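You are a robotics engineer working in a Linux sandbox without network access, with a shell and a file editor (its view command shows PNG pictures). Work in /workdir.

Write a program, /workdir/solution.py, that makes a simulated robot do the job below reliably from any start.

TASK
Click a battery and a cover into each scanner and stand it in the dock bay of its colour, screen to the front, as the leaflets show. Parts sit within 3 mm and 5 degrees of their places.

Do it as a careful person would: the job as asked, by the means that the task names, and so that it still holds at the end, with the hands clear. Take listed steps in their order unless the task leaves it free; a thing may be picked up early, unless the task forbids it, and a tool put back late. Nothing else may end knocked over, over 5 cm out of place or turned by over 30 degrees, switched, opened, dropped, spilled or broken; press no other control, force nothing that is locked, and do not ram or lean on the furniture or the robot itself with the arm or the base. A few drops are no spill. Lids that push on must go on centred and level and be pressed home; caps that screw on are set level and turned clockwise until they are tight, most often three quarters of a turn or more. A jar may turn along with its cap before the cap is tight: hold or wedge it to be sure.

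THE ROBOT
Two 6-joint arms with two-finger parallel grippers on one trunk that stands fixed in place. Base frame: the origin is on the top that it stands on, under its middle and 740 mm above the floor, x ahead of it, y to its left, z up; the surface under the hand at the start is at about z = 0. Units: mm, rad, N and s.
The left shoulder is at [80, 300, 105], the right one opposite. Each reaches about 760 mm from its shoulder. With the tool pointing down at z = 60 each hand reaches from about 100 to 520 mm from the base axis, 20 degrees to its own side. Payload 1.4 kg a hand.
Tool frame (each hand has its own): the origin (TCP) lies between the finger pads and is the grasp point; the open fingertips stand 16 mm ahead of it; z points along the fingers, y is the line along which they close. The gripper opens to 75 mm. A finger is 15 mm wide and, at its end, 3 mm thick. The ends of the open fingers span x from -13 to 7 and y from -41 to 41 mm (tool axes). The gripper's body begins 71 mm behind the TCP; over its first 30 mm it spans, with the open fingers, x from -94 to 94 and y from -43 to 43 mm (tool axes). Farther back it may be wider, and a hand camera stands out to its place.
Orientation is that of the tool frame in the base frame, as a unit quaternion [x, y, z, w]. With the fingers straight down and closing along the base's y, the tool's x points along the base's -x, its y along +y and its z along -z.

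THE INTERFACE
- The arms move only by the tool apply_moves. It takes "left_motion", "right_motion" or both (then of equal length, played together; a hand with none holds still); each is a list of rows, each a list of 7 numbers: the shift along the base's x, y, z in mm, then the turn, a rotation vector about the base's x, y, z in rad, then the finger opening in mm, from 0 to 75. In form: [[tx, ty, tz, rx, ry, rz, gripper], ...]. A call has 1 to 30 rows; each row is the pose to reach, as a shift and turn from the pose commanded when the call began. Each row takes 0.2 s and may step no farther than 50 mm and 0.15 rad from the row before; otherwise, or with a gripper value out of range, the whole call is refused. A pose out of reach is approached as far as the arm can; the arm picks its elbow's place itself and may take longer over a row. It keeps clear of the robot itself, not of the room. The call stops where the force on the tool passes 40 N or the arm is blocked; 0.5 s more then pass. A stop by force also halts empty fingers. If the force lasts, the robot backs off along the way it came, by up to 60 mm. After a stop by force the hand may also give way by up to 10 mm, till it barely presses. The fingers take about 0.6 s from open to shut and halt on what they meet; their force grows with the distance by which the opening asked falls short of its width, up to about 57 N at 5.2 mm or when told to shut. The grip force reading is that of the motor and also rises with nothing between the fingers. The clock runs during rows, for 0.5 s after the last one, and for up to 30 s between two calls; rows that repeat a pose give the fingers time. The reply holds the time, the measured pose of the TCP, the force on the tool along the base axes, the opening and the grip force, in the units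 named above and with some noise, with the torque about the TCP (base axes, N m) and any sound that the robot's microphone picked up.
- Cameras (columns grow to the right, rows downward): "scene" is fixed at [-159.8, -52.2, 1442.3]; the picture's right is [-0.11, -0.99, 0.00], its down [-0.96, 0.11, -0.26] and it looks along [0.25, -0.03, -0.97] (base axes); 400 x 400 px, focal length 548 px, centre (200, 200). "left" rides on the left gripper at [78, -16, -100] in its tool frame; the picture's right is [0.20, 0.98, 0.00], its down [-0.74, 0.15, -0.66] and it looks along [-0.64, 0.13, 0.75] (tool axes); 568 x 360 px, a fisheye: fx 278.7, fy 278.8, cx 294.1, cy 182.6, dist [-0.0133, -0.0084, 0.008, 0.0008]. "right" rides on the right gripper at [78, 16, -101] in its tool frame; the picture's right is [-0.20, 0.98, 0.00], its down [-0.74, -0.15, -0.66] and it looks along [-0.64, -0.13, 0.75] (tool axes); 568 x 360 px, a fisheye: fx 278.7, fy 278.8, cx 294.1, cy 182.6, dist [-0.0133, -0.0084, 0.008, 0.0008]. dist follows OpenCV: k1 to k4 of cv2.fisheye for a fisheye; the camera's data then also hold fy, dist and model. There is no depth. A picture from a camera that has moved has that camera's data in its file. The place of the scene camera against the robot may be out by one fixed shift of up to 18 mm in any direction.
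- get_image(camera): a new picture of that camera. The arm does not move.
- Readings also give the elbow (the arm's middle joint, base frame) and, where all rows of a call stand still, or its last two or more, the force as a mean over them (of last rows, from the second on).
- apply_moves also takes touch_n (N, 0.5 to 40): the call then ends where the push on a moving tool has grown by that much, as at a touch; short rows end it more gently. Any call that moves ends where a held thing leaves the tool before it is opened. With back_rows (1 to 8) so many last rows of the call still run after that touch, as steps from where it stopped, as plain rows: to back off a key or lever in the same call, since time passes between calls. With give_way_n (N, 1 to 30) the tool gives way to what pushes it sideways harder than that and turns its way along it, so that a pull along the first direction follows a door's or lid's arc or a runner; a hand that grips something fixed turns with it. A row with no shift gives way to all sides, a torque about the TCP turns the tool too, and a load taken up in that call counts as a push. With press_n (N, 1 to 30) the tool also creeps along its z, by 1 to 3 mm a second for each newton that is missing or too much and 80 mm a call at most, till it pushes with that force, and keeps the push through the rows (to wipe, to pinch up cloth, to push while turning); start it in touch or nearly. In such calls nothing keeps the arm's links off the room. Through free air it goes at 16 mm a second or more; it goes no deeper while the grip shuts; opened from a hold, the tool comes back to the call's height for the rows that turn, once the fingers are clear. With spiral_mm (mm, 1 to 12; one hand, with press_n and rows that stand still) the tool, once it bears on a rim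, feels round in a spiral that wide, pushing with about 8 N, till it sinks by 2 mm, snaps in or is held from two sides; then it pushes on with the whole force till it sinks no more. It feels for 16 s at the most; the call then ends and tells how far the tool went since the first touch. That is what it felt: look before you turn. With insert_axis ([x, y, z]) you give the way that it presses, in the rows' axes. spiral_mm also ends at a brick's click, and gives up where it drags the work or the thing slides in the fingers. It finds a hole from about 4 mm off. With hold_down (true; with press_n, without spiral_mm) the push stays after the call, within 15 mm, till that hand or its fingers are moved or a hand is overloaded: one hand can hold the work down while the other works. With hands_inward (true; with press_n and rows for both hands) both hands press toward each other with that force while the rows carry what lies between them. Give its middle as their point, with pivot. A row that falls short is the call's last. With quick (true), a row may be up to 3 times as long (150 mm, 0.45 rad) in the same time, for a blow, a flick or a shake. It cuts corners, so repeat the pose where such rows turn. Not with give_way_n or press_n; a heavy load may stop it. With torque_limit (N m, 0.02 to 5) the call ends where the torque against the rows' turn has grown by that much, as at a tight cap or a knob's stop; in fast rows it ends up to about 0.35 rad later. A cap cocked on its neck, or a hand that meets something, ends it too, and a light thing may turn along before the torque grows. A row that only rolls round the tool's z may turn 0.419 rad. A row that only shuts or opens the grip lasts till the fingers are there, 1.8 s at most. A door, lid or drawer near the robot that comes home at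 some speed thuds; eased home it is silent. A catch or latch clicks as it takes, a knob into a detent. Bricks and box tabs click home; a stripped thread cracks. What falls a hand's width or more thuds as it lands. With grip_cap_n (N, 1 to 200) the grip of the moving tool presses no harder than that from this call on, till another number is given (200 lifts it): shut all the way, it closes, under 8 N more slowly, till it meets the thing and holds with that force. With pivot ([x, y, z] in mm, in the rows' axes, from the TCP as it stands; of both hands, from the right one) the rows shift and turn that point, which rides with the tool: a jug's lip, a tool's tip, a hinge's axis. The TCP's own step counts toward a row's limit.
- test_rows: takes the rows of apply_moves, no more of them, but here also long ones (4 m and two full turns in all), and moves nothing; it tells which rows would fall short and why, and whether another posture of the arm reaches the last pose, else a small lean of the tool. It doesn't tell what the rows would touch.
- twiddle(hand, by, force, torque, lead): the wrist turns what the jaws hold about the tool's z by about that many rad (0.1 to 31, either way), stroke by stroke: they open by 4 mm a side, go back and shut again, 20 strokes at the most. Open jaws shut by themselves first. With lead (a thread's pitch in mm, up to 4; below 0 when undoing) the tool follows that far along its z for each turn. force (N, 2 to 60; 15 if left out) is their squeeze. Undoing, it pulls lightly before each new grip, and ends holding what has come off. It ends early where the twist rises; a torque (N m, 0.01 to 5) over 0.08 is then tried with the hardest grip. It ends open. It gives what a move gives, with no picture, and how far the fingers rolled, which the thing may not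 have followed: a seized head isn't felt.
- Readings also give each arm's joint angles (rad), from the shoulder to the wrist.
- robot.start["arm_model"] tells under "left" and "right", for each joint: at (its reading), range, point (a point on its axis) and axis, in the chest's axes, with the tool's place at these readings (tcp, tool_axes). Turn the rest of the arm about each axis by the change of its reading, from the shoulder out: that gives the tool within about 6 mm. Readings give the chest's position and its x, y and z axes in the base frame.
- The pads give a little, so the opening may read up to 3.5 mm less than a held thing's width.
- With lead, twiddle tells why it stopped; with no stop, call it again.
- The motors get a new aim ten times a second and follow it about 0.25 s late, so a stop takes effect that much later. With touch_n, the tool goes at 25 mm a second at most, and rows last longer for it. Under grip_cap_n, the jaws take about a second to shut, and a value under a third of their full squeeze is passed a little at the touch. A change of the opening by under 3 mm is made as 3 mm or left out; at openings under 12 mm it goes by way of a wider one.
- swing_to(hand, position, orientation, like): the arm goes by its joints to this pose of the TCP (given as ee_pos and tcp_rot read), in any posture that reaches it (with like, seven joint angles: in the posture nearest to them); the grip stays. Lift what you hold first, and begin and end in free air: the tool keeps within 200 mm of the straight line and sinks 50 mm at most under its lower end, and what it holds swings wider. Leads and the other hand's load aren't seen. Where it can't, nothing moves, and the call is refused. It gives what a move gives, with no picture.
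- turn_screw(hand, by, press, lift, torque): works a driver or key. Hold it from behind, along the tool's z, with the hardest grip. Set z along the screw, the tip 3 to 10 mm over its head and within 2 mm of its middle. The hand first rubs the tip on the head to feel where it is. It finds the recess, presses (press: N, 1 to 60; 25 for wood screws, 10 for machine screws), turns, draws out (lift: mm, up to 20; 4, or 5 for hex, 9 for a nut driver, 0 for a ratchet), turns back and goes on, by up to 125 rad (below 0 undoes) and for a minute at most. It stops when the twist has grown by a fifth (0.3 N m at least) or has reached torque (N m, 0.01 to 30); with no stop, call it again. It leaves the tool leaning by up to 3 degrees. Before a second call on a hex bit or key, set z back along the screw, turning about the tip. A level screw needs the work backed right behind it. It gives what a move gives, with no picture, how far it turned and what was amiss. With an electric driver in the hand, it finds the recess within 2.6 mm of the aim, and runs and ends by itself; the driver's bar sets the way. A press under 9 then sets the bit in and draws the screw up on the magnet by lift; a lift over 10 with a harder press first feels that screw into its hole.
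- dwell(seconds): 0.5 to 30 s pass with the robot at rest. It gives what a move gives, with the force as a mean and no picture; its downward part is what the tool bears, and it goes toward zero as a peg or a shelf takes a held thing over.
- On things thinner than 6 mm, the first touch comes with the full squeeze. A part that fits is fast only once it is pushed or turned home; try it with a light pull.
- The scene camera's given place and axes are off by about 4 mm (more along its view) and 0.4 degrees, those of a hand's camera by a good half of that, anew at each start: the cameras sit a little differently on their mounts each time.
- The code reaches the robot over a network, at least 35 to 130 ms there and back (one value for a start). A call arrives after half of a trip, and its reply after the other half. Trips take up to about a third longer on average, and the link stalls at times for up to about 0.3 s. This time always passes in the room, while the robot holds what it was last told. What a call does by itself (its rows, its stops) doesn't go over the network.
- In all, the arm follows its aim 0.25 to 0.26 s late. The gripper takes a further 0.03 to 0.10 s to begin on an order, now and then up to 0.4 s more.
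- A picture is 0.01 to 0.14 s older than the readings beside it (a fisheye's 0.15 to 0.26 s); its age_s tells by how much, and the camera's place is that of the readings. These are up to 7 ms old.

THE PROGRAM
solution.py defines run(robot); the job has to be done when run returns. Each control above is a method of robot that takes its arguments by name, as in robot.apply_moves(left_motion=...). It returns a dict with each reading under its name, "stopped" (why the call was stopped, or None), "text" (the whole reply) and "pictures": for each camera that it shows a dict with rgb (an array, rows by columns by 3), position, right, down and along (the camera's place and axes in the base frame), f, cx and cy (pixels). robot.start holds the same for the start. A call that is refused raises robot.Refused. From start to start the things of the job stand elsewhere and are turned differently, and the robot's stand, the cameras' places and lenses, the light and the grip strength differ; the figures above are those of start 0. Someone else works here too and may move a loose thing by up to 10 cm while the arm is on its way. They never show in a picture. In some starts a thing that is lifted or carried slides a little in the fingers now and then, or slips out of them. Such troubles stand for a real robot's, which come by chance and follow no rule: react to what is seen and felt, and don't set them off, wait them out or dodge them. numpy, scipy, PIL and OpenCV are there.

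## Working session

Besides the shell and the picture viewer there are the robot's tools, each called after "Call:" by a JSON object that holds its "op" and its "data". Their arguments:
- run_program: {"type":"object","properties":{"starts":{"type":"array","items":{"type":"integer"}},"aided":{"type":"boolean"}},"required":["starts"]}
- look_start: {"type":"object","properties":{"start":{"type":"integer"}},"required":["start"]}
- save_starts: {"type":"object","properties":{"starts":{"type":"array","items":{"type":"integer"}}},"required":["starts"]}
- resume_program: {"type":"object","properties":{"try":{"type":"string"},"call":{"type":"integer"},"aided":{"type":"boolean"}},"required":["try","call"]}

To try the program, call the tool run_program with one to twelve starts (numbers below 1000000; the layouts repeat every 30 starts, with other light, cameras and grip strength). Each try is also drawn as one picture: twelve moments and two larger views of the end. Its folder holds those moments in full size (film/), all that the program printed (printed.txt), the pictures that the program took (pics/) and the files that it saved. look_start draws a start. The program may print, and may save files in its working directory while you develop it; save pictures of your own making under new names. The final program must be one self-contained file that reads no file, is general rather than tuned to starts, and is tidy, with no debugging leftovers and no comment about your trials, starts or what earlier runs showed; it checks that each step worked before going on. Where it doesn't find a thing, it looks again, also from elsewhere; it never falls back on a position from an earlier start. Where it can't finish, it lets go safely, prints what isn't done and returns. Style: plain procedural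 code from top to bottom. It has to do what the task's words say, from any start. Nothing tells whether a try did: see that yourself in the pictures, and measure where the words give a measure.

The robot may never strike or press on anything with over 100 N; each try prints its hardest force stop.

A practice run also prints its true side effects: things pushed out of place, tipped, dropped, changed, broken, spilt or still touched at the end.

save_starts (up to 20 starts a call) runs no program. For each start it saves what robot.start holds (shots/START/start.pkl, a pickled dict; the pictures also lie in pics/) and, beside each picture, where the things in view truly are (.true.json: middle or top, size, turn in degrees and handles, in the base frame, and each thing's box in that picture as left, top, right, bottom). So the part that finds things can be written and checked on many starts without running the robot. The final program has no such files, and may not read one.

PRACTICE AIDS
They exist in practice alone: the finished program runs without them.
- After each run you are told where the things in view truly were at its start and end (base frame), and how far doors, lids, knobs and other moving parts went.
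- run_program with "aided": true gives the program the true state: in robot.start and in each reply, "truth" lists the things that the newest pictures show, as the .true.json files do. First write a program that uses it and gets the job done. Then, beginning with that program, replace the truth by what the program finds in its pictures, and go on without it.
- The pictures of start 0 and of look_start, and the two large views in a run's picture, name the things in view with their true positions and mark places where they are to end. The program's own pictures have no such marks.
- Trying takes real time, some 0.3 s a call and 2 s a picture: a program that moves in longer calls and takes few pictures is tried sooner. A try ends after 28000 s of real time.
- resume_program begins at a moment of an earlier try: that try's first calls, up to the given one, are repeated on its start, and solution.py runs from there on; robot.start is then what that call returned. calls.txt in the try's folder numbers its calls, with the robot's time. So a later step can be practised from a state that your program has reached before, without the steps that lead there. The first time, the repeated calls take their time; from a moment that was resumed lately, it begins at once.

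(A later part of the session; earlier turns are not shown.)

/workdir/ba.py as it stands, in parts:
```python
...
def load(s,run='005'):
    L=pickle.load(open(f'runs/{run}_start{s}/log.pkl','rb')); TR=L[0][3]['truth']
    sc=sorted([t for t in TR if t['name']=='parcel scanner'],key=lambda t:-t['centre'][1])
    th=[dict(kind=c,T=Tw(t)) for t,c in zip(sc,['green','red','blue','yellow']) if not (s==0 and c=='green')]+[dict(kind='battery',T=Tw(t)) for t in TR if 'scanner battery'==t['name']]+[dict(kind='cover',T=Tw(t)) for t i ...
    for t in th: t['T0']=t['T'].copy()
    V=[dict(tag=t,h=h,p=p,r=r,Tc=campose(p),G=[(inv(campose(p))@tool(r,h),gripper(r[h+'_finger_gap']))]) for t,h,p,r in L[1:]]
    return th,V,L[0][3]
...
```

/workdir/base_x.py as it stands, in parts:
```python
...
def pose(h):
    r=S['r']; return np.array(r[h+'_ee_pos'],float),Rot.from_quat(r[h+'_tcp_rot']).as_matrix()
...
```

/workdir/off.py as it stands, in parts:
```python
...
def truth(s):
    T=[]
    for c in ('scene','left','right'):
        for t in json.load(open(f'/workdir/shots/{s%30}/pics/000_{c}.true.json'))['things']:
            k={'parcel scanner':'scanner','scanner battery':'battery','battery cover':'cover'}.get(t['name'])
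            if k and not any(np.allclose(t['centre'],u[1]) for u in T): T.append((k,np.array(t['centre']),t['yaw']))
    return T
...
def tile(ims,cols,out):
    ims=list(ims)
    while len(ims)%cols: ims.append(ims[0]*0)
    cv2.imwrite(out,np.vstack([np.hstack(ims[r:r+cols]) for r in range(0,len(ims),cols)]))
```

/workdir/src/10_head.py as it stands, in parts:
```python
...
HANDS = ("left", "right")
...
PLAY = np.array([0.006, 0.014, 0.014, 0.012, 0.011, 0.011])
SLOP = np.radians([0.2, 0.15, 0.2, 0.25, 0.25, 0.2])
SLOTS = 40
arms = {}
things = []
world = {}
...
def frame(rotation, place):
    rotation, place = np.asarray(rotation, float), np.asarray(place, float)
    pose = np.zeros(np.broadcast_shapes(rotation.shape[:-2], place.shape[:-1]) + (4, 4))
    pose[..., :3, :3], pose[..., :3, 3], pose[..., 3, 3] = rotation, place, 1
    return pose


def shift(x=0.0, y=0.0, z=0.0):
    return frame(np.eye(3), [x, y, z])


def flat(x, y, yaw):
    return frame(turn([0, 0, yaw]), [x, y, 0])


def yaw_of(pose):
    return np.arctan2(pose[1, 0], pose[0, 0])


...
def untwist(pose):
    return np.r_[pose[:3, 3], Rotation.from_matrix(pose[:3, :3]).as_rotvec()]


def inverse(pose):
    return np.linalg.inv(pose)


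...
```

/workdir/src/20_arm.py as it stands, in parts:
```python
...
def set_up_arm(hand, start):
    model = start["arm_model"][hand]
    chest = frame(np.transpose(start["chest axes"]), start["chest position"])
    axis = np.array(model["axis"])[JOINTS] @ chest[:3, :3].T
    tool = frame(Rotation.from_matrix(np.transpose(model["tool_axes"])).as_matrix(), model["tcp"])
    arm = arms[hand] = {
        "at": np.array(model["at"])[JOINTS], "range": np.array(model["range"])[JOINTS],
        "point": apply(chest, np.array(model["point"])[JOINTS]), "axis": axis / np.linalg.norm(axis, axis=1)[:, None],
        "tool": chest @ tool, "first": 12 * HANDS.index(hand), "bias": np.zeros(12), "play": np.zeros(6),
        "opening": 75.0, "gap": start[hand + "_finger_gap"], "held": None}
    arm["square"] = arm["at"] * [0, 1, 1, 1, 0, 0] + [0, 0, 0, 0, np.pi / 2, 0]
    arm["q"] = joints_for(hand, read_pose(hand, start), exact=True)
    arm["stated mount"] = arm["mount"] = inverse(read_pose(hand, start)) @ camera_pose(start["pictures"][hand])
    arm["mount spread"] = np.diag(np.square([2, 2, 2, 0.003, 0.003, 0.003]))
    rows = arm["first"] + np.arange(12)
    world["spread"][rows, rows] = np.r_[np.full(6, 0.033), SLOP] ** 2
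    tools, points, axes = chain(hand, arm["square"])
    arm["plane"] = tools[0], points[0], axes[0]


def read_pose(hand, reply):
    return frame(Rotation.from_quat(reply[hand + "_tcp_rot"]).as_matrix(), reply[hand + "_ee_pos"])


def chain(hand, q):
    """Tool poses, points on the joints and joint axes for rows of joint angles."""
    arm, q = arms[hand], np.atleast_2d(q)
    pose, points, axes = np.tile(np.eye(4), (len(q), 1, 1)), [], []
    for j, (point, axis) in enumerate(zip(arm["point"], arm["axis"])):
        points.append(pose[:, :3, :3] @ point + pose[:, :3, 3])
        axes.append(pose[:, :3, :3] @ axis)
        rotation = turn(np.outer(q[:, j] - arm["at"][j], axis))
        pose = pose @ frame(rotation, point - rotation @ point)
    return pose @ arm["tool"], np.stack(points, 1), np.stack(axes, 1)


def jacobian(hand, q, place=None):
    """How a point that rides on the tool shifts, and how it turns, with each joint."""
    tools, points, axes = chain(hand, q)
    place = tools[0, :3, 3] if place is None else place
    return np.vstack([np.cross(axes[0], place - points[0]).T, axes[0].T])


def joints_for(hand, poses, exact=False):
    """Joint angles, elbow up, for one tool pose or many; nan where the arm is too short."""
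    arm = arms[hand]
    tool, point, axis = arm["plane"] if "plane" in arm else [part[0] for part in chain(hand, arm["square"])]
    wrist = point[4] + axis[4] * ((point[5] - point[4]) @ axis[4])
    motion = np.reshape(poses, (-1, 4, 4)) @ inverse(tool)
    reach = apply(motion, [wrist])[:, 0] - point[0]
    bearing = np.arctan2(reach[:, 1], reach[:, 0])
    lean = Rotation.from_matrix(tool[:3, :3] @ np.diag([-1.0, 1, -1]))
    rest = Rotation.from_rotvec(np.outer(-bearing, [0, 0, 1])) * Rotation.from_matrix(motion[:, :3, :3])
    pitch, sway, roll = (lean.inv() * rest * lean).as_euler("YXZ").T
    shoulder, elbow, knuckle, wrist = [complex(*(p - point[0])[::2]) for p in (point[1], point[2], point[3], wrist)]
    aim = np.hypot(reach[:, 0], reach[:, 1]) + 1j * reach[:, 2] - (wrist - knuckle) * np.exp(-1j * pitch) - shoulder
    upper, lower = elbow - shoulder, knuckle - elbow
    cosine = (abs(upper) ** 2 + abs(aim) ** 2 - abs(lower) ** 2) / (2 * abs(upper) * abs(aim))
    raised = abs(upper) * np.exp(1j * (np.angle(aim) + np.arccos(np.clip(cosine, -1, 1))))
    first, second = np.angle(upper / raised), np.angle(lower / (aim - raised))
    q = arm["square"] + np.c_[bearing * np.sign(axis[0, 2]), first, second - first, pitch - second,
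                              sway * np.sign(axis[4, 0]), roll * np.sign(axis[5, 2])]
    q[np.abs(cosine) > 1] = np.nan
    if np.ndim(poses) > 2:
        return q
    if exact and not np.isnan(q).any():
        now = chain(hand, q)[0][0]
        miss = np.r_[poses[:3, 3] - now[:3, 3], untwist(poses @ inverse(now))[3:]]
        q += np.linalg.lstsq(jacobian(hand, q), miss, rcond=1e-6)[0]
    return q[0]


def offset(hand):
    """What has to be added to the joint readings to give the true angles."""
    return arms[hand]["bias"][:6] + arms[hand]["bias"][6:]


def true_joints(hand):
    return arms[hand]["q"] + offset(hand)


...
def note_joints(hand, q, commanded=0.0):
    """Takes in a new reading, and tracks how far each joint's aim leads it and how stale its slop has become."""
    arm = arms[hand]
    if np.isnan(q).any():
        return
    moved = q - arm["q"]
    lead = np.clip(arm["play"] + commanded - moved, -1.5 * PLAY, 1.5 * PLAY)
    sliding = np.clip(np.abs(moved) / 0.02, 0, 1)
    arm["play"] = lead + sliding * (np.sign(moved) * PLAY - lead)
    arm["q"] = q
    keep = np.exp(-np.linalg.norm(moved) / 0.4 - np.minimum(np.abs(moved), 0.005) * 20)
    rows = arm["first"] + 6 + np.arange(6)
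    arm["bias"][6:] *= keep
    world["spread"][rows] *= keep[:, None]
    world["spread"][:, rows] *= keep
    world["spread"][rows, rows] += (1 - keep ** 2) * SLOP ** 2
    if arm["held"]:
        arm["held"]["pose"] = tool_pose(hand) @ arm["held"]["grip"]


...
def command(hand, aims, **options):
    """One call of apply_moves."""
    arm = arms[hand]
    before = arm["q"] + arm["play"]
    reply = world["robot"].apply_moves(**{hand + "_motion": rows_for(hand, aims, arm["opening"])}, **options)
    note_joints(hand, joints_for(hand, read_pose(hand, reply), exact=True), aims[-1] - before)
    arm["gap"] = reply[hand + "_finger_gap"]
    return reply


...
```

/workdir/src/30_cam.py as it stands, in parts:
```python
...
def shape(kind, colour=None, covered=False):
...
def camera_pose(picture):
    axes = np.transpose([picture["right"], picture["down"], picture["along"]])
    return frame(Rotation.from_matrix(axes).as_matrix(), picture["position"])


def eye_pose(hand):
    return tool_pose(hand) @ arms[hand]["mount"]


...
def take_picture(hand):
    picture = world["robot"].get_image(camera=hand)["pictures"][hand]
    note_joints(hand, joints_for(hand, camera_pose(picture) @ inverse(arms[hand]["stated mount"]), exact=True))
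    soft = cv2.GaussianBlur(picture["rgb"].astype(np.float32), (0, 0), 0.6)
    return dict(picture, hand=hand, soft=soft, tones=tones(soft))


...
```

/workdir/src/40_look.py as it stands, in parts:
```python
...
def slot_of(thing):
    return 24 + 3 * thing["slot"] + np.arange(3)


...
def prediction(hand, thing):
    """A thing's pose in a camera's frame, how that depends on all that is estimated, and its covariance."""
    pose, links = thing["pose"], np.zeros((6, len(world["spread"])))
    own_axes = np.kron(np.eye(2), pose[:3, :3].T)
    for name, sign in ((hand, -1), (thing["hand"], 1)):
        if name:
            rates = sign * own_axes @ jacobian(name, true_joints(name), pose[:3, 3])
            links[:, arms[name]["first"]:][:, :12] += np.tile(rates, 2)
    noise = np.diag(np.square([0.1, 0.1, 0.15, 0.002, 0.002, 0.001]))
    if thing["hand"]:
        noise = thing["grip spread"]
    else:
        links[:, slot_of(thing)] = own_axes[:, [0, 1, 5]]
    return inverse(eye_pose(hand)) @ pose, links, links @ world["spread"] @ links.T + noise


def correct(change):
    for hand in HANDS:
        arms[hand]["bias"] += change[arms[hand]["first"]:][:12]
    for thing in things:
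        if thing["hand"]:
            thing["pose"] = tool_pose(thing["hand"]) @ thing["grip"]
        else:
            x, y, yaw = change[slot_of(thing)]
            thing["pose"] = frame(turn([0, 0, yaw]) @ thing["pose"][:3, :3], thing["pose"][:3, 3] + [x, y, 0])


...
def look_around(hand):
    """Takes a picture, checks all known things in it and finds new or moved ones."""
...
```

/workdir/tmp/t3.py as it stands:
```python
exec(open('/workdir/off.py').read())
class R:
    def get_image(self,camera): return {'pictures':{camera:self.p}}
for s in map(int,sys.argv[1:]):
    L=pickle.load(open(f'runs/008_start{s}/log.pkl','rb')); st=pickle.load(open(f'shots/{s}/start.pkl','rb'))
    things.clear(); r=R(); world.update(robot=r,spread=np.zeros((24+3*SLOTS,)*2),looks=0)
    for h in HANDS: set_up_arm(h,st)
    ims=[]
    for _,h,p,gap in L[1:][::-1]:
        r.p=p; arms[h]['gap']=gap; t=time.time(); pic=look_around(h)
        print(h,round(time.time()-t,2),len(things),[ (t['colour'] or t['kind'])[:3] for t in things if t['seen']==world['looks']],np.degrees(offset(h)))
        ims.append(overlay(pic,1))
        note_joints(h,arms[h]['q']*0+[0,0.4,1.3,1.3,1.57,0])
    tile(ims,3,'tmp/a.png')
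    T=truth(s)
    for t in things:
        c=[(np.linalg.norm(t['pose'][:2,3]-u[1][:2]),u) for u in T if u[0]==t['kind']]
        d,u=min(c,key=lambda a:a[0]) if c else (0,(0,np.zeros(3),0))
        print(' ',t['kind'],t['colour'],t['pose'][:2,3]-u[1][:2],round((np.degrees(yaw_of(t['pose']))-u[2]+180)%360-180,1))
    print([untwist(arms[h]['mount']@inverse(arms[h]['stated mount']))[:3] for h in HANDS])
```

View /workdir/tmp/a.png

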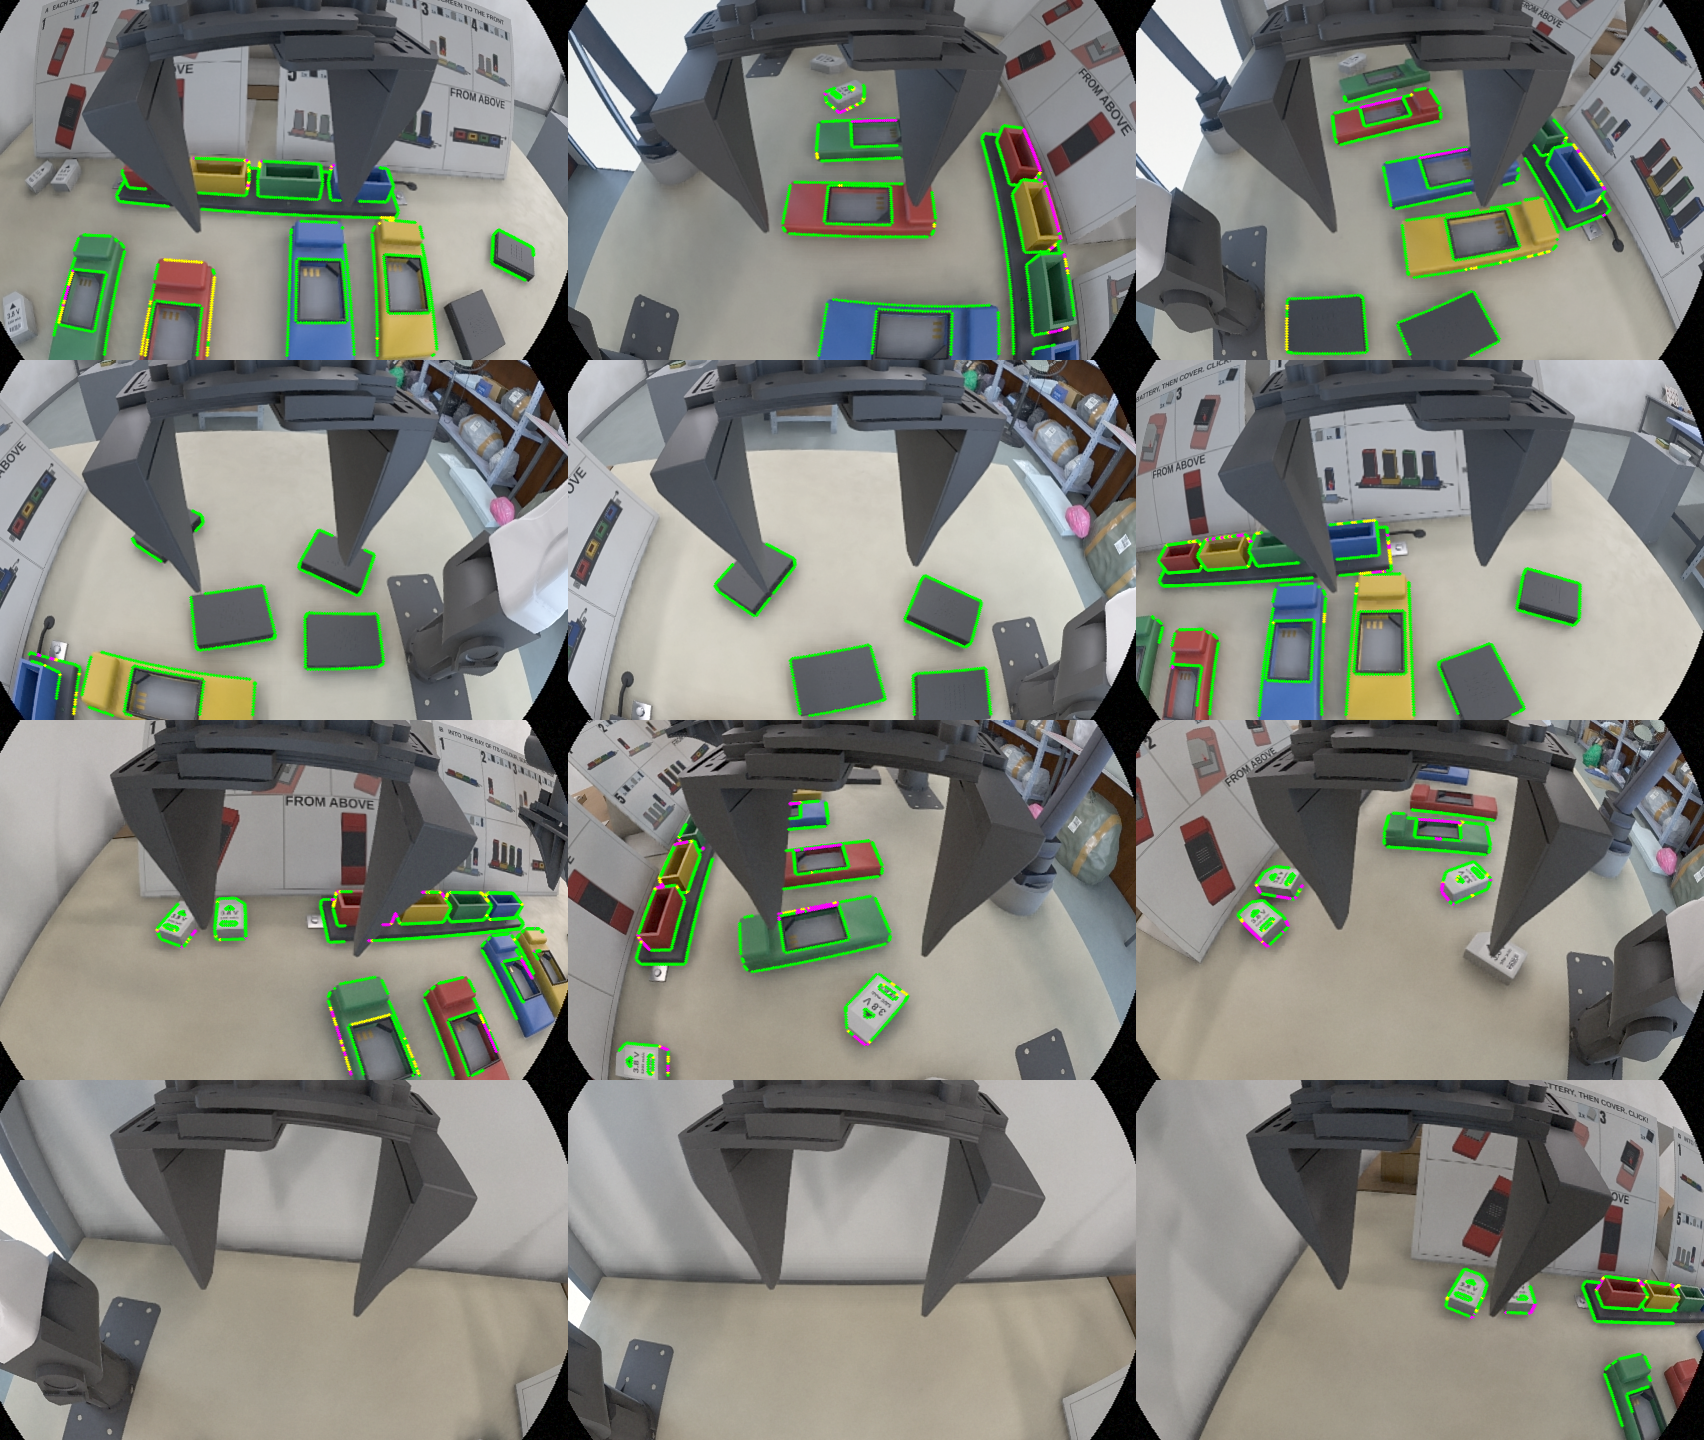

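```bash
cd /workdir && python3 tmp/t3.py 1 4 5 7 10 | cut -c1-110
```

```text
right 1.84 4 ['doc', 'cov', 'cov', 'bat'] [ 0.18 -0.1  -0.01  2.55  1.94 -0.68]
right 1.75 7 ['doc', 'red', 'gre', 'blu'] [ 0.77 -1.85  1.88  2.14  2.06 -0.77]
right 0.76 8 ['doc', 'cov', 'red', 'blu', 'yel'] [ 0.72 -0.7   0.61  2.23  1.91  0.8 ]
right 0.8 9 ['cov', 'cov', 'yel', 'cov'] [ 0.92 -0.61  0.53  2.27  2.01  0.64]
right 0.72 10 ['cov', 'cov', 'cov', 'cov'] [ 1.13 -0.58  0.6   2.09  1.9   0.54]
right 0.99 10 ['doc', 'cov', 'cov', 'cov'] [ 1.   -0.62  0.71  2.48  2.03  0.9 ]
left 1.24 11 ['doc', 'bat', 'bat'] [ 1.83 -0.66  0.08  0.67  1.32  0.33]
left 0.64 12 ['doc', 'bat', 'red', 'gre', 'blu', 'bat'] [ 2.05 -0.02 -0.01 -0.46  2.04  0.17]
left 0.94 12 ['bat', 'gre', 'bat', 'bat'] [ 1.88 -0.22 -0.18 -0.51  1.87  0.54]
left 0.73 12 [] [ 2.07 -0.22 -0.05 -0.32  1.84  0.38]
left 0.71 12 ['doc', 'bat', 'bat'] [ 2.09 -0.3  -0.19 -0.15  1.55  0.37]
  dock None [ 397.04 -119.59] -91.3
  cover None [-11.81  -5.47] 178.5
  cover None [-14.38  -5.92] 178.4
  battery None [-0.26 -5.6 ] -1.6
  scanner red [-5.76 -3.75] -1.0
  scanner green [-2.72 -2.93] -1.5
  scanner blue [-7.69 -2.96] -1.6
  scanner yellow [-9.7  -2.91] -1.0
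  cover None [-12.87  -2.47] 178.7
  cover None [-16.39  -5.85] 178.5
  battery None [ 1.57 -5.85] -1.7
  battery None [-1.63 -0.83] -2.0
[array([ 2.7 ,  0.04, -0.24]), array([ 3.45, -0.39, -1.17])]
right 1.44 6 ['yel', 'blu', 'doc', 'cov', 'bat', 'bat'] [-0.05 -0.39 -0.34 -1.11  0.01  0.12]
right 1.13 10 ['doc', 'bat', 'red', 'gre', 'bat', 'bat'] [ 0.21 -0.49  0.22 -1.62  0.32  1.42]
right 0.52 10 ['yel', 'blu', 'doc', 'cov', 'red', 'gre'] [ 0.69  0.29 -0.72 -1.74  0.21  1.22]
right 0.89 12 ['yel', 'cov', 'cov', 'cov'] [ 0.89  0.36 -0.7  -2.02  0.31  0.87]
right 0.76 12 ['yel', 'cov', 'cov', 'cov'] [ 1.19  0.22 -0.57 -2.01  0.16  0.79]
right 0.89 13 ['yel', 'blu', 'doc', 'cov', 'cov', 'cov'] [ 1.64  0.25 -0.63 -1.95  0.08  0.83]
left 1.28 13 ['doc', 'bat', 'bat'] [-0.64 -1.17  0.59 -3.7  -0.89  2.94]
left 0.65 13 ['blu', 'doc', 'bat', 'bat', 'red', 'gre', 'bat', 'bat'] [-0.7   0.01 -0.33 -3.65 -0.43  2.85]
left 0.99 13 ['bat', 'bat'] [-0.92 -0.18 -0.63 -3.86 -0.61  3.37]
left 0.81 13 ['bat'] [-0.48 -0.44 -0.38 -3.8  -0.81  3.34]
  scanner yellow [11.62 -3.32] -0.9
  scanner blue [12.64 -2.34] -1.1
  dock None [ 467.41 -166.67] -90.8
  cover None [10.56 -3.41] 179.2
  battery None [16.39 -2.78] -0.3
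  battery None [18.76 -4.75] -0.4
  scanner red [13.83 -1.54] -1.2
  scanner green [16.01 -1.78] -0.9
  battery None [16.94 -1.92] 0.1
  battery None [17.08 -0.49] 0.2
  cover None [11.26 -0.71] 179.2
  cover None [ 8.77 -1.24] -1.0
  cover None [ 8.53 -3.44] 179.4
[array([-0.44,  2.32,  0.17]), array([-0.32,  1.48,  0.41])]
right 1.46 8 ['red', 'yel', 'gre', 'blu', 'doc', 'cov', 'cov', 'bat'] [ 0.    0.03  0.06  2.41 -0.08  0.25]
right 0.67 9 ['red', 'yel', 'blu', 'doc', 'bat'] [-0.29  1.72 -1.54  2.25 -0.99 -3.32]
right 0.75 10 ['red', 'yel', 'blu', 'cov', 'cov', 'cov'] [-1.08 -0.12  0.1   2.26 -1.42 -5.01]
right 0.7 11 ['cov', 'cov', 'cov', 'cov'] [-1.03  0.33 -0.1   1.86 -0.9  -5.19]
right 0.69 11 ['cov', 'cov', 'cov'] [-0.75  0.39 -0.21  1.87 -0.97 -5.39]
right 0.66 11 ['red', 'yel', 'blu', 'doc', 'cov', 'cov', 'cov'] [-1.51  0.33 -0.19  2.1  -1.21 -5.56]
left 0.9 12 ['red', 'gre', 'blu', 'doc', 'bat', 'bat'] [ 2.23 -0.47  0.19 -0.83  0.74  1.45]
left 0.65 12 ['red', 'yel', 'gre', 'blu', 'doc', 'bat'] [ 2.1   0.15 -0.14 -1.45  0.76  1.32]
left 1.0 13 ['red', 'gre', 'bat', 'bat', 'bat'] [ 1.86  0.1  -0.48 -1.25  0.2   1.08]
left 0.89 13 ['bat'] [ 1.93  0.26 -0.38 -1.12  0.54  0.87]
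left 0.88 13 [] [ 1.91  0.25 -0.43 -1.22  0.53  0.89]
left 0.86 13 ['gre', 'doc', 'bat', 'bat'] [ 1.84  0.19 -0.64 -0.98  0.18  0.61]
  scanner red [-0.48 -9.22] -1.8
  scanner yellow [-5.65 -8.23] -1.4
  scanner green [ 2.2  -8.29] -1.2
  scanner blue [-2.9  -9.04] -1.9
  dock None [452.03 -74.31] -91.4
  cover None [-7.95 -9.08] 178.3
  cover None [-10.25 -10.11] 178.7
  battery None [ 5.11 -8.76] -0.9
  battery None [ 3.91 -5.81] -1.2
  cover None [-7.08 -6.35] 178.8
  cover None [-10.23  -7.59] 178.9
  battery None [ 4.36 -6.89] -1.8
  battery None [ 6.89 -6.48] -1.5
[array([ 0.12, -0.14,  1.93]), array([-3.18,  0.62, -0.22])]
right 1.31 6 ['red', 'yel', 'blu', 'doc', 'cov', 'cov'] [0.05 0.02 0.04 3.68 1.13 0.55]
right 0.68 7 ['red', 'yel', 'blu', 'doc', 'gre'] [-0.43  0.21  0.02  3.71  0.96  0.21]
right 0.96 8 ['red', 'yel', 'blu', 'cov', 'cov', 'cov'] [-0.47  0.6  -0.31  3.51  0.7   0.27]
right 0.9 9 ['cov', 'cov', 'cov', 'cov'] [-0.22  0.41 -0.04  3.25  0.74  0.67]
right 0.84 9 ['cov', 'cov', 'cov', 'cov'] [-0.06  0.26  0.15  3.33  0.61  0.67]
right 0.68 9 ['yel', 'blu', 'doc', 'cov', 'cov', 'cov'] [-0.14  0.02  0.24  3.79  0.58  0.86]
left 0.97 11 ['red', 'yel', 'blu', 'doc', 'gre', 'bat', 'bat'] [ 3.36 -2.97  2.97 -0.65  2.9  -0.97]
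left 0.64 11 ['red', 'blu', 'doc', 'gre'] [ 3.2  -1.3   1.29 -1.09  2.53 -1.57]
left 0.88 13 ['red', 'gre', 'bat', 'bat', 'bat', 'bat'] [ 2.57 -1.18  0.55 -0.52  2.04 -1.92]
left 0.92 13 ['bat'] [ 2.75 -0.86  0.63 -0.54  2.54 -2.25]
left 0.88 13 [] [ 2.79 -0.85  0.59 -0.67  2.42 -2.23]
left 0.83 13 ['doc', 'gre', 'bat', 'bat'] [ 2.67 -1.08  0.32 -0.29  2.07 -2.79]
  scanner red [-8.37 -1.57] -1.8
  scanner yellow [-12.24  -3.32] -1.7
  scanner blue [-10.59  -2.93] -1.3
  dock None [444.23 -68.51] -91.4
  cover None [-15.9   -5.22] 179.0
  cover None [-18.81  -5.83] 178.5
  scanner green [-5.27 -1.69] -1.5
  cover None [-15.92  -1.25] 178.6
  cover None [-18.15  -2.09] 178.7
  battery None [-0.38 -4.47] -1.7
  battery None [-2.01 -6.3 ] -1.3
  battery None [-2.82 -1.47] -1.1
  battery None [-2.4   0.39] -1.2
[array([ 1.22, -0.03,  0.52]), array([-1.97, -1.64,  0.32])]
right 1.42 8 ['red', 'yel', 'gre', 'blu', 'doc', 'cov', 'cov', 'bat'] [ 0.21  0.02  0.   -0.79  2.23 -0.19]
right 0.73 9 ['red', 'gre', 'doc', 'bat', 'bat'] [-0.33 -0.01 -0.05 -0.55  1.87 -0.24]
right 0.54 9 ['red', 'yel', 'gre', 'blu', 'doc', 'cov'] [-0.94  0.43 -0.84 -0.66  1.12 -1.01]
right 0.98 10 ['yel', 'cov', 'cov'] [-0.54  0.23 -0.45 -0.82  1.33 -1.13]
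right 0.67 10 ['cov', 'cov', 'cov'] [-0.34  0.13 -0.38 -0.77  1.16 -1.08]
right 0.56 10 ['red', 'yel', 'gre', 'blu', 'doc', 'cov', 'cov'] [-0.66 -0.01 -0.46 -0.51  1.1  -1.05]
left 1.08 12 ['red', 'gre', 'blu', 'doc', 'bat', 'bat', 'bat'] [ 0.57 -0.17  0.06 -2.47 -1.35 -0.61]
left 0.66 12 ['red', 'gre', 'blu', 'doc', 'bat', 'bat', 'bat'] [ 0.44  0.07  0.06 -2.55 -1.8  -0.41]
left 1.15 12 ['gre', 'bat', 'bat'] [ 0.13  0.19 -0.43 -2.64 -2.29 -0.43]
left 0.95 12 ['bat', 'bat'] [ 0.33  0.2  -0.54 -2.43 -2.13 -0.87]
  scanner red [ 7.39 -4.41] -0.8
  scanner yellow [ 5.33 -4.28] -0.4
  scanner green [ 8.4  -4.56] -1.2
  scanner blue [ 5.99 -4.59] 179.1
  dock None [ 460.43 -168.75] -90.7
  cover None [ 3.83 -5.4 ] 179.5
  cover None [ 2.48 -6.54] -0.6
  battery None [ 9.7  -4.45] -0.5
  battery None [11.03 -4.42] -0.9
  cover None [ 4.08 -3.88] 179.7
  battery None [11.24 -4.39] -1.2
  battery None [ 9.53 -6.13] -1.0
[array([-1.48, -1.26,  0.68]), array([-1.39,  1.14,  1.49])]
```

```bash
cd /workdir && cat > tmp/t4.py <<'E'
exec(open('/workdir/off.py').read())
class R:
    def get_image(self,camera): return {'pictures':{camera:self.p}}
OUT=[]
for s in (1,2,4,5,7,10):
    L=pickle.load(open(f'runs/008_start{s}/log.pkl','rb')); st=pickle.load(open(f'shots/{s}/start.pkl','rb'))
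    things.clear(); r=R(); world.update(robot=r,spread=np.zeros((24+3*SLOTS,)*2),looks=0)
    for h in HANDS: set_up_arm(h,st)
    S=[]
    for _,h,p,gap in [l for l in L[1:][::-1] if l[1]=='left']+[l for l in L[1:][::-1] if l[1]=='right']:
        r.p=p; arms[h]['gap']=gap; pic=look_around(h)
        sn=[t for t in things if t['seen']==world['looks']]
        if len(sn)>=3: S.append((h,arms[h]['q'].copy(),[(t,inverse(eye_pose(h))@t['pose']) for t in sn]))
        note_joints(h,arms[h]['q']*0+[0,0.4,1.3,1.3,1.57,0])
    T=truth(s); E=[]
    for t in things:
        c=[(np.linalg.norm(t['pose'][:2,3]-u[1][:2]),u) for u in T if u[0]==t['kind']]
        if c:
            d,u=min(c,key=lambda a:a[0]); t['true']=u[1][:2]; E.append(np.r_[t['pose'][:2,3]-u[1][:2],(np.degrees(yaw_of(t['pose']))-u[2]+90)%180-90])
    print(s,np.mean(E,0))
    # rigid 2D alignment of the map to the truth
    A=np.array([t['pose'][:2,3] for t in things if 'true' in t])@[1,1j]; B=np.array([t['true'] for t in things if 'true' in t])@[1,1j]
    k=((B-B.mean())*np.conj(A-A.mean())).sum()/(abs(A-A.mean())**2).sum(); u=k/abs(k); o=B.mean()-u*A.mean()
    print('  scale',abs(k),'rms',np.abs(u*A+o-B).mean()); W=flat(o.real,o.imag,np.angle(u))
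    for h,q,v in S:
        eye=W@v[0][0]['pose']@inverse(v[0][1]); OUT.append((s,h,q,eye@inverse(arms[h]['mount'])))
pickle.dump(OUT,open('tmp/truetool.pkl','wb'))
E
python3 tmp/t4.py; cat > tmp/t5.py <<'E'
exec(open('/workdir/off.py').read())
OUT=pickle.load(open('tmp/truetool.pkl','rb'))
world.update(spread=np.zeros((24+3*SLOTS,)*2))
for s in (1,2,4,5,7,10):
    st=pickle.load(open(f'shots/{s}/start.pkl','rb'))
    for h in HANDS:
        set_up_arm(h,st)
        D=np.array([joints_for(h,T,exact=True)-q for s_,h_,q,T in OUT if (s_,h_)==(s,h)])
        print(s,h,np.degrees(D.mean(0)),np.degrees(D.std(0)))
        if s in(2,5): print(np.c_[np.degrees(D),[q for s_,h_,q,T in OUT if (s_,h_)==(s,h)]])
E
python3 tmp/t5.py
```

```text
1 [-15.18 -20.65   0.07]
  scale 1.0210403428009733 rms 32.4540641964791
2 [-11.03  -5.04  -1.51]
  scale 0.9983726341886023 rms 0.6074835195885091
4 [13.29 -2.79 -0.86]
  scale 0.9999134742418013 rms 0.40439849306721287
5 [-1.71 -8.01 -1.4 ]
  scale 0.9993871211353932 rms 0.4395498893805853
7 [-7.72 -3.67 -1.58]
  scale 0.9971013441389563 rms 0.8819984374203331
10 [ 7.43 -5.28 -0.86]
  scale 0.9997749291825797 rms 0.4345533942996153
1 left [-2.89 -0.2  -0.05 -0.49  1.37 -3.78] [0.86 1.33 1.41 0.32 0.53 0.65]
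1 right [ 4.04  3.06 -3.    2.4   1.95  4.11] [2.11 1.64 1.93 0.63 0.38 2.13]
2 left [-0.21 -0.03  0.38  0.02 -0.31 -3.04] [0.17 0.13 0.25 0.23 0.25 0.32]
[[-0.42  0.    0.53 -0.02 -0.6  -3.58  0.59  0.09  1.57  1.32  1.64  0.41]
 [ 0.02 -0.16  0.72 -0.32  0.09 -2.86  0.88  0.02  1.71  1.41  1.57 -0.96]
 [-0.32  0.16  0.06  0.15 -0.34 -2.79  0.22 -0.27  1.97  1.44  1.57 -1.28]
 [-0.09 -0.13  0.23  0.3  -0.41 -2.94  0.   -0.11  1.77  1.3   1.57 -0.  ]]
2 right [ 0.49  2.97 -2.18  3.09  0.26 -3.63] [1.53 0.33 0.35 0.44 0.31 1.53]
[[-0.45  2.92 -2.74  3.8   0.68 -4.87  0.59  0.1   1.56  1.32  1.64  0.41]
 [-1.69  2.31 -1.62  3.27  0.72 -5.75  0.87  0.05  1.69  1.42  1.57 -0.96]
 [-0.48  3.3  -2.12  2.57  0.   -4.29  0.22 -0.28  1.97  1.45  1.57 -1.28]
 [ 2.2   3.25 -1.92  2.49  0.1  -1.78 -0.42 -0.27  1.96  1.45  1.56  1.06]
 [ 2.63  2.92 -2.35  3.21 -0.01 -1.62 -0.59 -0.05  1.77  1.42  1.58  0.9 ]
 [ 0.71  3.15 -2.31  3.2   0.06 -3.45  0.   -0.11  1.78  1.3   1.57 -0.  ]]
4 left [ 1.54 -3.2   2.55 -3.16 -0.5   5.88] [0.58 0.2  0.07 0.39 0.06 0.71]
4 right [ 0.11 -1.88  1.21 -1.64  0.34  0.66] [1.14 0.3  0.22 0.27 0.22 1.13]
5 left [ 0.8  -1.06  0.27 -0.56  0.61  1.  ] [0.39 0.46 0.36 0.21 0.2  0.34]
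[[ 1.08 -0.72 -0.01 -0.24  0.82  0.99  0.59  0.11  1.54  1.34  1.64  0.41]
 [ 1.23 -0.5  -0.05 -0.61  0.78  1.4   0.87  0.03  1.71  1.4   1.57 -0.96]
 [ 0.64 -1.42  0.29 -0.56  0.53  1.14  0.21 -0.27  1.96  1.44  1.57 -1.29]
 [ 0.23 -1.61  0.86 -0.84  0.33  0.47 -0.   -0.11  1.77  1.3   1.57 -0.  ]]
5 right [ 0.4   1.9  -1.49  1.77 -0.83 -4.6 ] [1.09 0.2  0.12 0.21 0.33 1.07]
[[-0.14  1.72 -1.62  2.   -0.41 -5.41  0.58  0.1   1.56  1.32  1.63  0.4 ]
 [-1.13  1.8  -1.37  1.92 -0.37 -6.04  0.88  0.03  1.7   1.41  1.56 -0.96]
 [-0.4   2.26 -1.55  1.43 -1.25 -5.21  0.23 -0.27  1.97  1.44  1.57 -1.28]
 [ 1.79  2.02 -1.31  1.54 -1.   -3.07 -0.42 -0.27  1.95  1.46  1.57  1.07]
 [ 1.79  1.68 -1.44  1.94 -0.96 -3.4  -0.59 -0.03  1.75  1.43  1.57  0.89]
 [ 0.49  1.96 -1.62  1.82 -1.01 -4.47  0.   -0.13  1.79  1.29  1.57  0.01]]
7 left [ 1.68 -0.63  0.21 -0.69  2.3  -2.19] [0.05 0.44 0.24 0.28 0.25 0.35]
7 right [-0.19  2.86 -2.41  3.28  0.78  0.07] [1.42 0.69 0.43 0.43 0.35 1.35]
10 left [ 0.45 -2.07  1.7  -2.21 -1.72  0.05] [0.64 0.37 0.42 0.34 0.37 0.5 ]
10 right [ 1.03 -0.78  0.38 -0.54  1.5  -0.61] [0.5  0.34 0.24 0.2  0.41 0.5 ]
```

```bash
cd /workdir && cat > tmp/t6.py <<'E'
exec(open('/workdir/off.py').read())
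OUT=pickle.load(open('tmp/truetool.pkl','rb'))
world.update(spread=np.zeros((24+3*SLOTS,)*2))
for s in (2,4,5,7,10):
    st=pickle.load(open(f'shots/{s}/start.pkl','rb'))
    for h in HANDS:
        set_up_arm(h,st); A=[];b=[];E=[]
        for s_,h_,q,T in OUT:
            if (s_,h_)!=(s,h): continue
            R=chain(h,q)[0][0]; e=np.r_[T[:3,3]-R[:3,3],untwist(T@inverse(R))[3:]]; E.append(e*[1,1,1,57.3,57.3,57.3])
            J=np.c_[jacobian(h,q),np.eye(6)[:,:3]]; W=np.array([1,1,1,250,250,250]); A.append(J*W[:,None]); b.append(e*W)
        A=np.vstack(A); b=np.concatenate(b); pr=np.diag(1/np.r_[[.033]*6,20,20,20])
        x=np.linalg.lstsq(np.vstack([A,pr]),np.r_[b,np.zeros(9)],rcond=None)[0]
        x6=np.linalg.lstsq(A[:,:6],b,rcond=None)[0]
        print(s,h,len(E),'mean err',np.mean(E,0),'| joints',np.degrees(x[:6]),'base',x[6:],'res',np.std(b-A@x).round(2),np.std(b-A[:,:6]@x6).round(2))
E
python3 tmp/t6.py; cat kerr.py
```

```text
2 left 4 mean err [-0.1   1.63 -1.48  0.13  0.38 -2.85] | joints [-0.08 -0.01 -0.37  0.77 -0.3  -2.92] base [ 0.59  0.33 -3.11] res 0.77 0.78
2 right 6 mean err [ 1.43 -0.61 -0.77 -0.74  3.26  4.09] | joints [ 0.75  0.04  0.91  2.97  0.18 -3.36] base [15.48 -0.52  2.26] res 0.82 3.19
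4 left 2 mean err [-7.9  -8.68  2.94 -3.48 -2.18  4.23] | joints [-0.53 -0.93 -0.86 -2.04 -0.9   3.79] base [-14.13  -0.43  -3.99] res 0.8 1.52
4 right 6 mean err [-1.63 -0.06  1.4  -0.06 -2.1  -0.57] | joints [ 0.26 -0.05 -0.89 -1.38  0.31  0.83] base [-9.4  -1.31 -2.1 ] res 0.61 1.99
5 left 4 mean err [-1.19 -2.2   2.87 -0.03 -1.48  0.25] | joints [ 0.19 -0.15 -0.78 -0.44  0.56  0.39] base [-5.33 -0.98 -1.08] res 0.73 1.05
5 right 6 mean err [ 1.88  2.37 -0.27  0.32  1.83  5.01] | joints [ 0.27 -0.1   0.4   1.88 -0.91 -4.7 ] base [10.42  1.2   0.5 ] res 0.77 2.25
7 left 4 mean err [ 2.24 -1.01  2.19  1.76 -1.93 -3.64] | joints [ 0.85 -0.57 -0.63  0.09  2.23 -2.98] base [-1.44 -3.83 -3.37] res 1.0 1.21
7 right 6 mean err [ 1.57 -4.07  0.86 -0.98  3.05 -0.28] | joints [ 0.95 -0.04  1.    2.78  0.87  1.19] base [15.25 -4.19  4.08] res 0.9 3.24
10 left 3 mean err [-3.3  -6.59 -0.23 -2.71 -1.32 -0.51] | joints [-0.29 -0.12 -1.38 -1.08 -1.79 -0.74] base [-9.36  1.39 -5.4 ] res 0.99 1.51
10 right 6 mean err [-0.81  0.28  1.15 -1.26 -1.12  1.53] | joints [ 0.84 -0.06 -1.1   0.23  1.47 -0.78] base [-3.37  0.86 -3.63] res 0.94 1.16
from ba import *
from kin import Arm
from scipy.optimize import least_squares
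data=pickle.load(open('tmp/ba2.pkl','rb')); data.pop('D')
def torque(A,q):
    p,R,P,Ax=A.fk(q,True); pts=[(P[1]+P[2])/2,(P[2]+P[3])/2,P[4],P[5]+40*R[:,2]]; ms=[1.5,1.0,.7,.8]; first=[1,2,3,5]
    return np.array([sum(m*9.81e-3*np.cross(c-P[j],[0,0,-1])@Ax[j] for c,m,f in zip(pts,ms,first) if f>=j) for j in range(6)])
for s,(th,V,st) in data.items():
  for h in ('left','right'):
    A=Arm(st['arm_model'][h]); W=[v for v in V if v['h']==h]
    Q=np.array([np.array(v['r'][h+'_joint angles'])[[0,1,3,4,5,6]] for v in W]); sg=np.sign(np.diff(Q,axis=0,prepend=Q[:1]))
    use=[i for i,v in enumerate(W) if v['tag']=='rnd']
    M=inv(tool(W[0]['r'],h))@campose(W[0]['p'])
    tau=np.array([torque(A,q) for q in Q])
    def fk(q): p,R=A.fk(q); return frame(R,p)
    fe=np.array([(inv(fk(Q[i]))@tool(W[i]['r'],h))[:3,3] for i in use])
    def res(x,mode):
        out=[]
        for i in use:
            dq=x[:6]+(x[12:18]*tau[i] if mode>0 else 0)+(x[18:24]*sg[i] if mode>1 else 0)
            T=fk(Q[i]+dq)@inv(fk(Q[i]))@campose(W[i]['p'])@twist(x[6:12]); E=inv(T)@W[i]['Tc']
            out.append(np.r_[E[:3,3],lg(E[:3,:3])*200])
        return np.r_[np.ravel(out),x[6:9]*.3,x[9:12]*200,x[12:]*3]
    r0=res(np.zeros(24),0)[:6*len(use)].reshape(-1,6); print(s,h,'fkerr',np.abs(fe).max(0),'raw',r0.mean(0)*[1,1,1,.286,.286,.286],r0.std(0)*[1,1,1,.286,.286,.286])
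    for mode in (0,1,2):
        f=least_squares(res,np.zeros(24),args=(mode,),loss='soft_l1'); r=f.fun[:6*len(use)].reshape(-1,6); x=f.x
        print('   ',mode,np.median(np.abs(r),0)*1.48*[1,1,1,.286,.286,.286],*(('off',np.degrees(x[:6]),'mount',x[6:9],np.degrees(x[9:12]),'\n        comp',np.degrees(x[12:18]),'lash',np.degrees(x[18:24])) if mode==2 else ()))
print(tau.mean(0),tau.std(0))
```

```bash
cd /workdir && cat > tmp/t7.py <<'E'
exec(open('/workdir/off.py').read())
OUT=pickle.load(open('tmp/truetool.pkl','rb'))
world.update(spread=np.zeros((24+3*SLOTS,)*2))
data=pickle.load(open('tmp/ba2.pkl','rb')); data.pop('D')
SETS=[]
for s in (2,4,5,7,10):
    st=pickle.load(open(f'shots/{s}/start.pkl','rb'))
    for h in HANDS: SETS.append((s,h,st,[(q,T) for s_,h_,q,T in OUT if (s_,h_)==(s,h)]))
for s,(th,V,_) in data.items():
    st=pickle.load(open(f'shots/{s}/start.pkl','rb'))
    for h in HANDS:
        set_up_arm(h,st); M=inverse(arms[h]['stated mount'])
        SETS.append((s,h,st,[(joints_for(h,camera_pose(v['p'])@M,exact=True),v['Tc']@M) for v in V if v['h']==h and v['tag']=='rnd']))
for s,h,st,D in SETS:
    if len(D)<5: continue
    set_up_arm(h,st); out=[]
    for mode in ('j','j+base','j+tool','rot|pos','j+base+tool'):
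        A=[];b=[]
        for q,T in D:
            R=chain(h,q)[0][0]; e=np.r_[T[:3,3]-R[:3,3],untwist(T@inverse(R))[3:]]; J=jacobian(h,q); W=np.array([1,1,1,250,250,250])
            B=np.eye(6)[:,:3]; TT=np.vstack([R[:3,:3],np.zeros((3,3))]); JP=J*np.array([1,1,1,0,0,0])[:,None]
            F={'j':[J,TT*.1],'j+base':[J,B,TT*.1],'j+tool':[J,TT],'rot|pos':[J,JP/600,TT*.1],'j+base+tool':[J,B,TT]}[mode]
            A.append(np.hstack(F)*W[:,None]); b.append(e*W)
            if mode=='j' and (s,h) in((2,'right'),(7,'right')): print('    ',q,e*[1,1,1,57,57,57])
        A=np.vstack(A); b=np.concatenate(b); n=A.shape[1]; pr=np.diag(1/np.r_[[.033]*6,[20]*(n-6)])
        x=np.linalg.lstsq(np.vstack([A,pr]),np.r_[b,np.zeros(n)],rcond=None)[0]
        out.append(f'{mode} {np.std(b-A@x):.2f}')
        if mode=='j+base': keep=x
    print(s,h,len(D),*out,np.degrees(keep[:6]),keep[6:9],sep='  ')
E
python3 tmp/t7.py
```

```text
     [0.59 0.1  1.56 1.32 1.64 0.41] [ 0.28 -9.12 -1.62 -3.42  2.91  4.27]
     [ 0.87  0.05  1.69  1.42  1.57 -0.96] [  7.1  -10.13  -1.1   -3.32   2.22   4.07]
     [ 0.22 -0.28  1.97  1.45  1.57 -1.28] [ 2.89 -1.83 -0.29 -0.64  3.69  3.79]
     [-0.42 -0.27  1.96  1.45  1.56  1.06] [-0.91  6.66 -0.15  1.45  3.49  3.95]
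     [-0.59 -0.05  1.77  1.42  1.58  0.9 ] [ 1.38 10.64  0.32  2.1   3.14  4.23]
     [ 0.   -0.11  1.78  1.3   1.57 -0.  ] [-2.17  0.12 -1.78 -0.58  4.01  4.09]
2  right  6  j 2.48  j+base 0.79  j+tool 2.46  rot|pos 1.97  j+base+tool 0.72  [ 0.58  0.21  1.09  2.61  0.17 -3.54]  [14.78 -0.06  2.57]
4  right  6  j 1.62  j+base 0.59  j+tool 1.55  rot|pos 1.27  j+base+tool 0.59  [ 0.09 -0.08 -0.99 -1.26  0.31  0.65]  [-9.37 -0.84 -2.76]
5  right  6  j 1.75  j+base 0.74  j+tool 1.72  rot|pos 1.42  j+base+tool 0.72  [ 0.26  0.1   0.6   1.47 -0.91 -4.71]  [9.72 1.19 1.58]
     [0.59 0.11 1.55 1.33 1.64 0.41] [ 0.09 -9.09  0.42 -3.    2.32 -0.18]
     [ 0.87  0.03  1.7   1.4   1.57 -0.96] [  4.87 -14.9    2.46  -3.57   1.41  -0.18]
     [ 0.23 -0.27  1.96  1.45  1.57 -1.28] [ 0.04 -7.7   1.85 -1.46  3.49 -0.62]
     [-0.43 -0.27  1.95  1.46  1.56  1.05] [ 2.29  1.91  0.4   0.93  3.58 -0.3 ]
     [-0.6  -0.05  1.79  1.41  1.57  0.89] [4.04 6.33 0.47 1.65 3.42 0.  ]
     [-0.   -0.11  1.77  1.3   1.57 -0.  ] [-1.9  -0.96 -0.42 -0.41  3.97 -0.41]
7  right  6  j 2.32  j+base 0.83  j+tool 2.32  rot|pos 1.89  j+base+tool 0.79  [0.63 0.28 1.23 2.23 0.84 0.87]  [13.99 -3.38  5.21]
10  right  6  j 1.11  j+base 0.93  j+tool 1.11  rot|pos 1.00  j+base+tool 0.92  [ 0.7   0.06 -1.02  0.02  1.47 -0.92]  [-3.86  1.21 -3.22]
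0  left  26  j 1.54  j+base 0.76  j+tool 1.54  rot|pos 0.88  j+base+tool 0.76  [ 0.05  0.35  0.52 -2.69  3.31 -0.45]  [-13.53  -6.02   1.62]
0  right  26  j 1.28  j+base 0.85  j+tool 1.27  rot|pos 1.08  j+base+tool 0.85  [-0.33  0.64  0.25  0.52 -0.9   4.8 ]  [ 2.66 -6.2  -0.32]
3  left  26  j 1.42  j+base 0.76  j+tool 1.42  rot|pos 0.81  j+base+tool 0.76  [-0.26  0.28  0.12 -1.88  0.89 -1.53]  [-11.4   -2.07   0.04]
3  right  26  j 0.72  j+base 0.70  j+tool 0.72  rot|pos 0.67  j+base+tool 0.70  [ 0.64  0.02  0.42 -0.25  1.75 -0.52]  [ 0.35  0.94 -0.52]
14  left  26  j 1.17  j+base 0.94  j+tool 1.17  rot|pos 1.09  j+base+tool 0.94  [-0.58  0.22  0.28  1.34 -1.55 -0.7 ]  [ 5.18  1.33 -0.88]
14  right  26  j 0.78  j+base 0.68  j+tool 0.78  rot|pos 0.70  j+base+tool 0.68  [ 0.19 -0.06  0.48  0.4   1.12  1.66]  [ 2.33 -2.5  -1.75]
```

```bash
cd /workdir && python3 - <<'E'
p='/workdir/src/20_arm.py'; s=open(p).read()
s=s.replace('''"first": 12 * HANDS.index(hand), "bias": np.zeros(12),''','''"first": 15 * HANDS.index(hand), "bias": np.zeros(15),''')
s=s.replace('''    rows = arm["first"] + np.arange(12)
    world["spread"][rows, rows] = np.r_[np.full(6, 0.033), SLOP] ** 2
''','''    causes = np.diag(np.r_[MISREAD, SLOP, 2.5, 2.5, 2.5])
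    causes[12:, :6] = -jacobian(hand, arm["q"])[:3] * MISREAD
    world["spread"][arm["first"]:, arm["first"]:][:15, :15] = causes @ causes.T
''')
s=s.replace('''def read_pose(hand, reply):
    return frame(Rotation.from_quat(reply[hand + "_tcp_rot"]).as_matrix(), reply[hand + "_ee_pos"])
''','''def read_pose(hand, reply):
    return frame(Rotation.from_quat(reply[hand + "_tcp_rot"]).as_matrix(), reply[hand + "_ee_pos"])


def standing(hand):
    """How far the whole arm stands from where its readings put it."""
    return shift(*arms[hand]["bias"][12:])


def read_joints(hand, pose):
    return joints_for(hand, standing(hand) @ pose, exact=True)
''')
s=s.replace('''arm["q"] = joints_for(hand, read_pose(hand, start), exact=True)''','''arm["q"] = read_joints(hand, read_pose(hand, start))''')
s=s.replace('''np.tile(np.eye(4), (len(q), 1, 1))''','''np.tile(standing(hand), (len(q), 1, 1))''')
s=s.replace('''motion = np.reshape(poses, (-1, 4, 4)) @ inverse(tool)''','''motion = inverse(standing(hand)) @ np.reshape(poses, (-1, 4, 4)) @ inverse(tool)''')
s=s.replace('''return arms[hand]["bias"][:6] + arms[hand]["bias"][6:]''','''return arms[hand]["bias"][:6] + arms[hand]["bias"][6:12]''')
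s=s.replace('''arm["bias"][6:] *= keep''','''arm["bias"][6:12] *= keep''')
s=s.replace('''note_joints(hand, joints_for(hand, read_pose(hand, reply), exact=True), aims[-1] - before)''','''note_joints(hand, read_joints(hand, read_pose(hand, reply)), aims[-1] - before)''')
open(p,'w').write(s)
p='/workdir/src/10_head.py'; s=open(p).read()
s=s.replace('SLOP = np.radians([0.2, 0.15, 0.2, 0.25, 0.25, 0.2])','MISREAD = np.radians([0.7, 0.7, 0.9, 2.2, 2.2, 3.0])\nSLOP = np.radians([0.18, 0.15, 0.2, 0.25, 0.25, 0.2])')
open(p,'w').write(s)
p='/workdir/src/30_cam.py'; s=open(p).read()
s=s.replace('''joints_for(hand, camera_pose(picture) @ inverse(arms[hand]["stated mount"]), exact=True)''','''read_joints(hand, camera_pose(picture) @ inverse(arms[hand]["stated mount"]))''')
open(p,'w').write(s)
p='/workdir/src/40_look.py'; s=open(p).read()
s=s.replace('return 24 + 3','return 30 + 3')
s=s.replace('''            rates = sign * own_axes @ jacobian(name, true_joints(name), pose[:3, 3])
            links[:, arms[name]["first"]:][:, :12] += np.tile(rates, 2)''','''            rates = jacobian(name, true_joints(name), pose[:3, 3])
            links[:, arms[name]["first"]:][:, :15] += sign * own_axes @ np.c_[rates, rates, np.eye(6, 3)]''')
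s=s.replace('change[arms[hand]["first"]:][:12]','change[arms[hand]["first"]:][:15]')
open(p,'w').write(s)
E
sed -i 's/24+3\*SLOTS/30+3*SLOTS/' tmp/t3.py tmp/t4.py; python3 tmp/t4.py
```

```text
1 [ -4.85 -17.     1.49]
  scale 1.021192787710305 rms 32.44167534981622
2 [ 0.82 -2.12 -0.12]
  scale 0.9991368340255796 rms 0.4536017644122015
4 [-0.08 -0.39 -0.3 ]
  scale 0.9995225443617658 rms 0.38863224455044887
5 [ 0.47 -1.1   0.1 ]
  scale 0.999891148283896 rms 0.407814194079752
7 [ 0.09 -0.17  0.06]
  scale 0.9982100797439735 rms 0.6372206971673778
10 [ 0.11  0.38 -0.21]
  scale 0.9997132397272819 rms 0.41602684274005014
```

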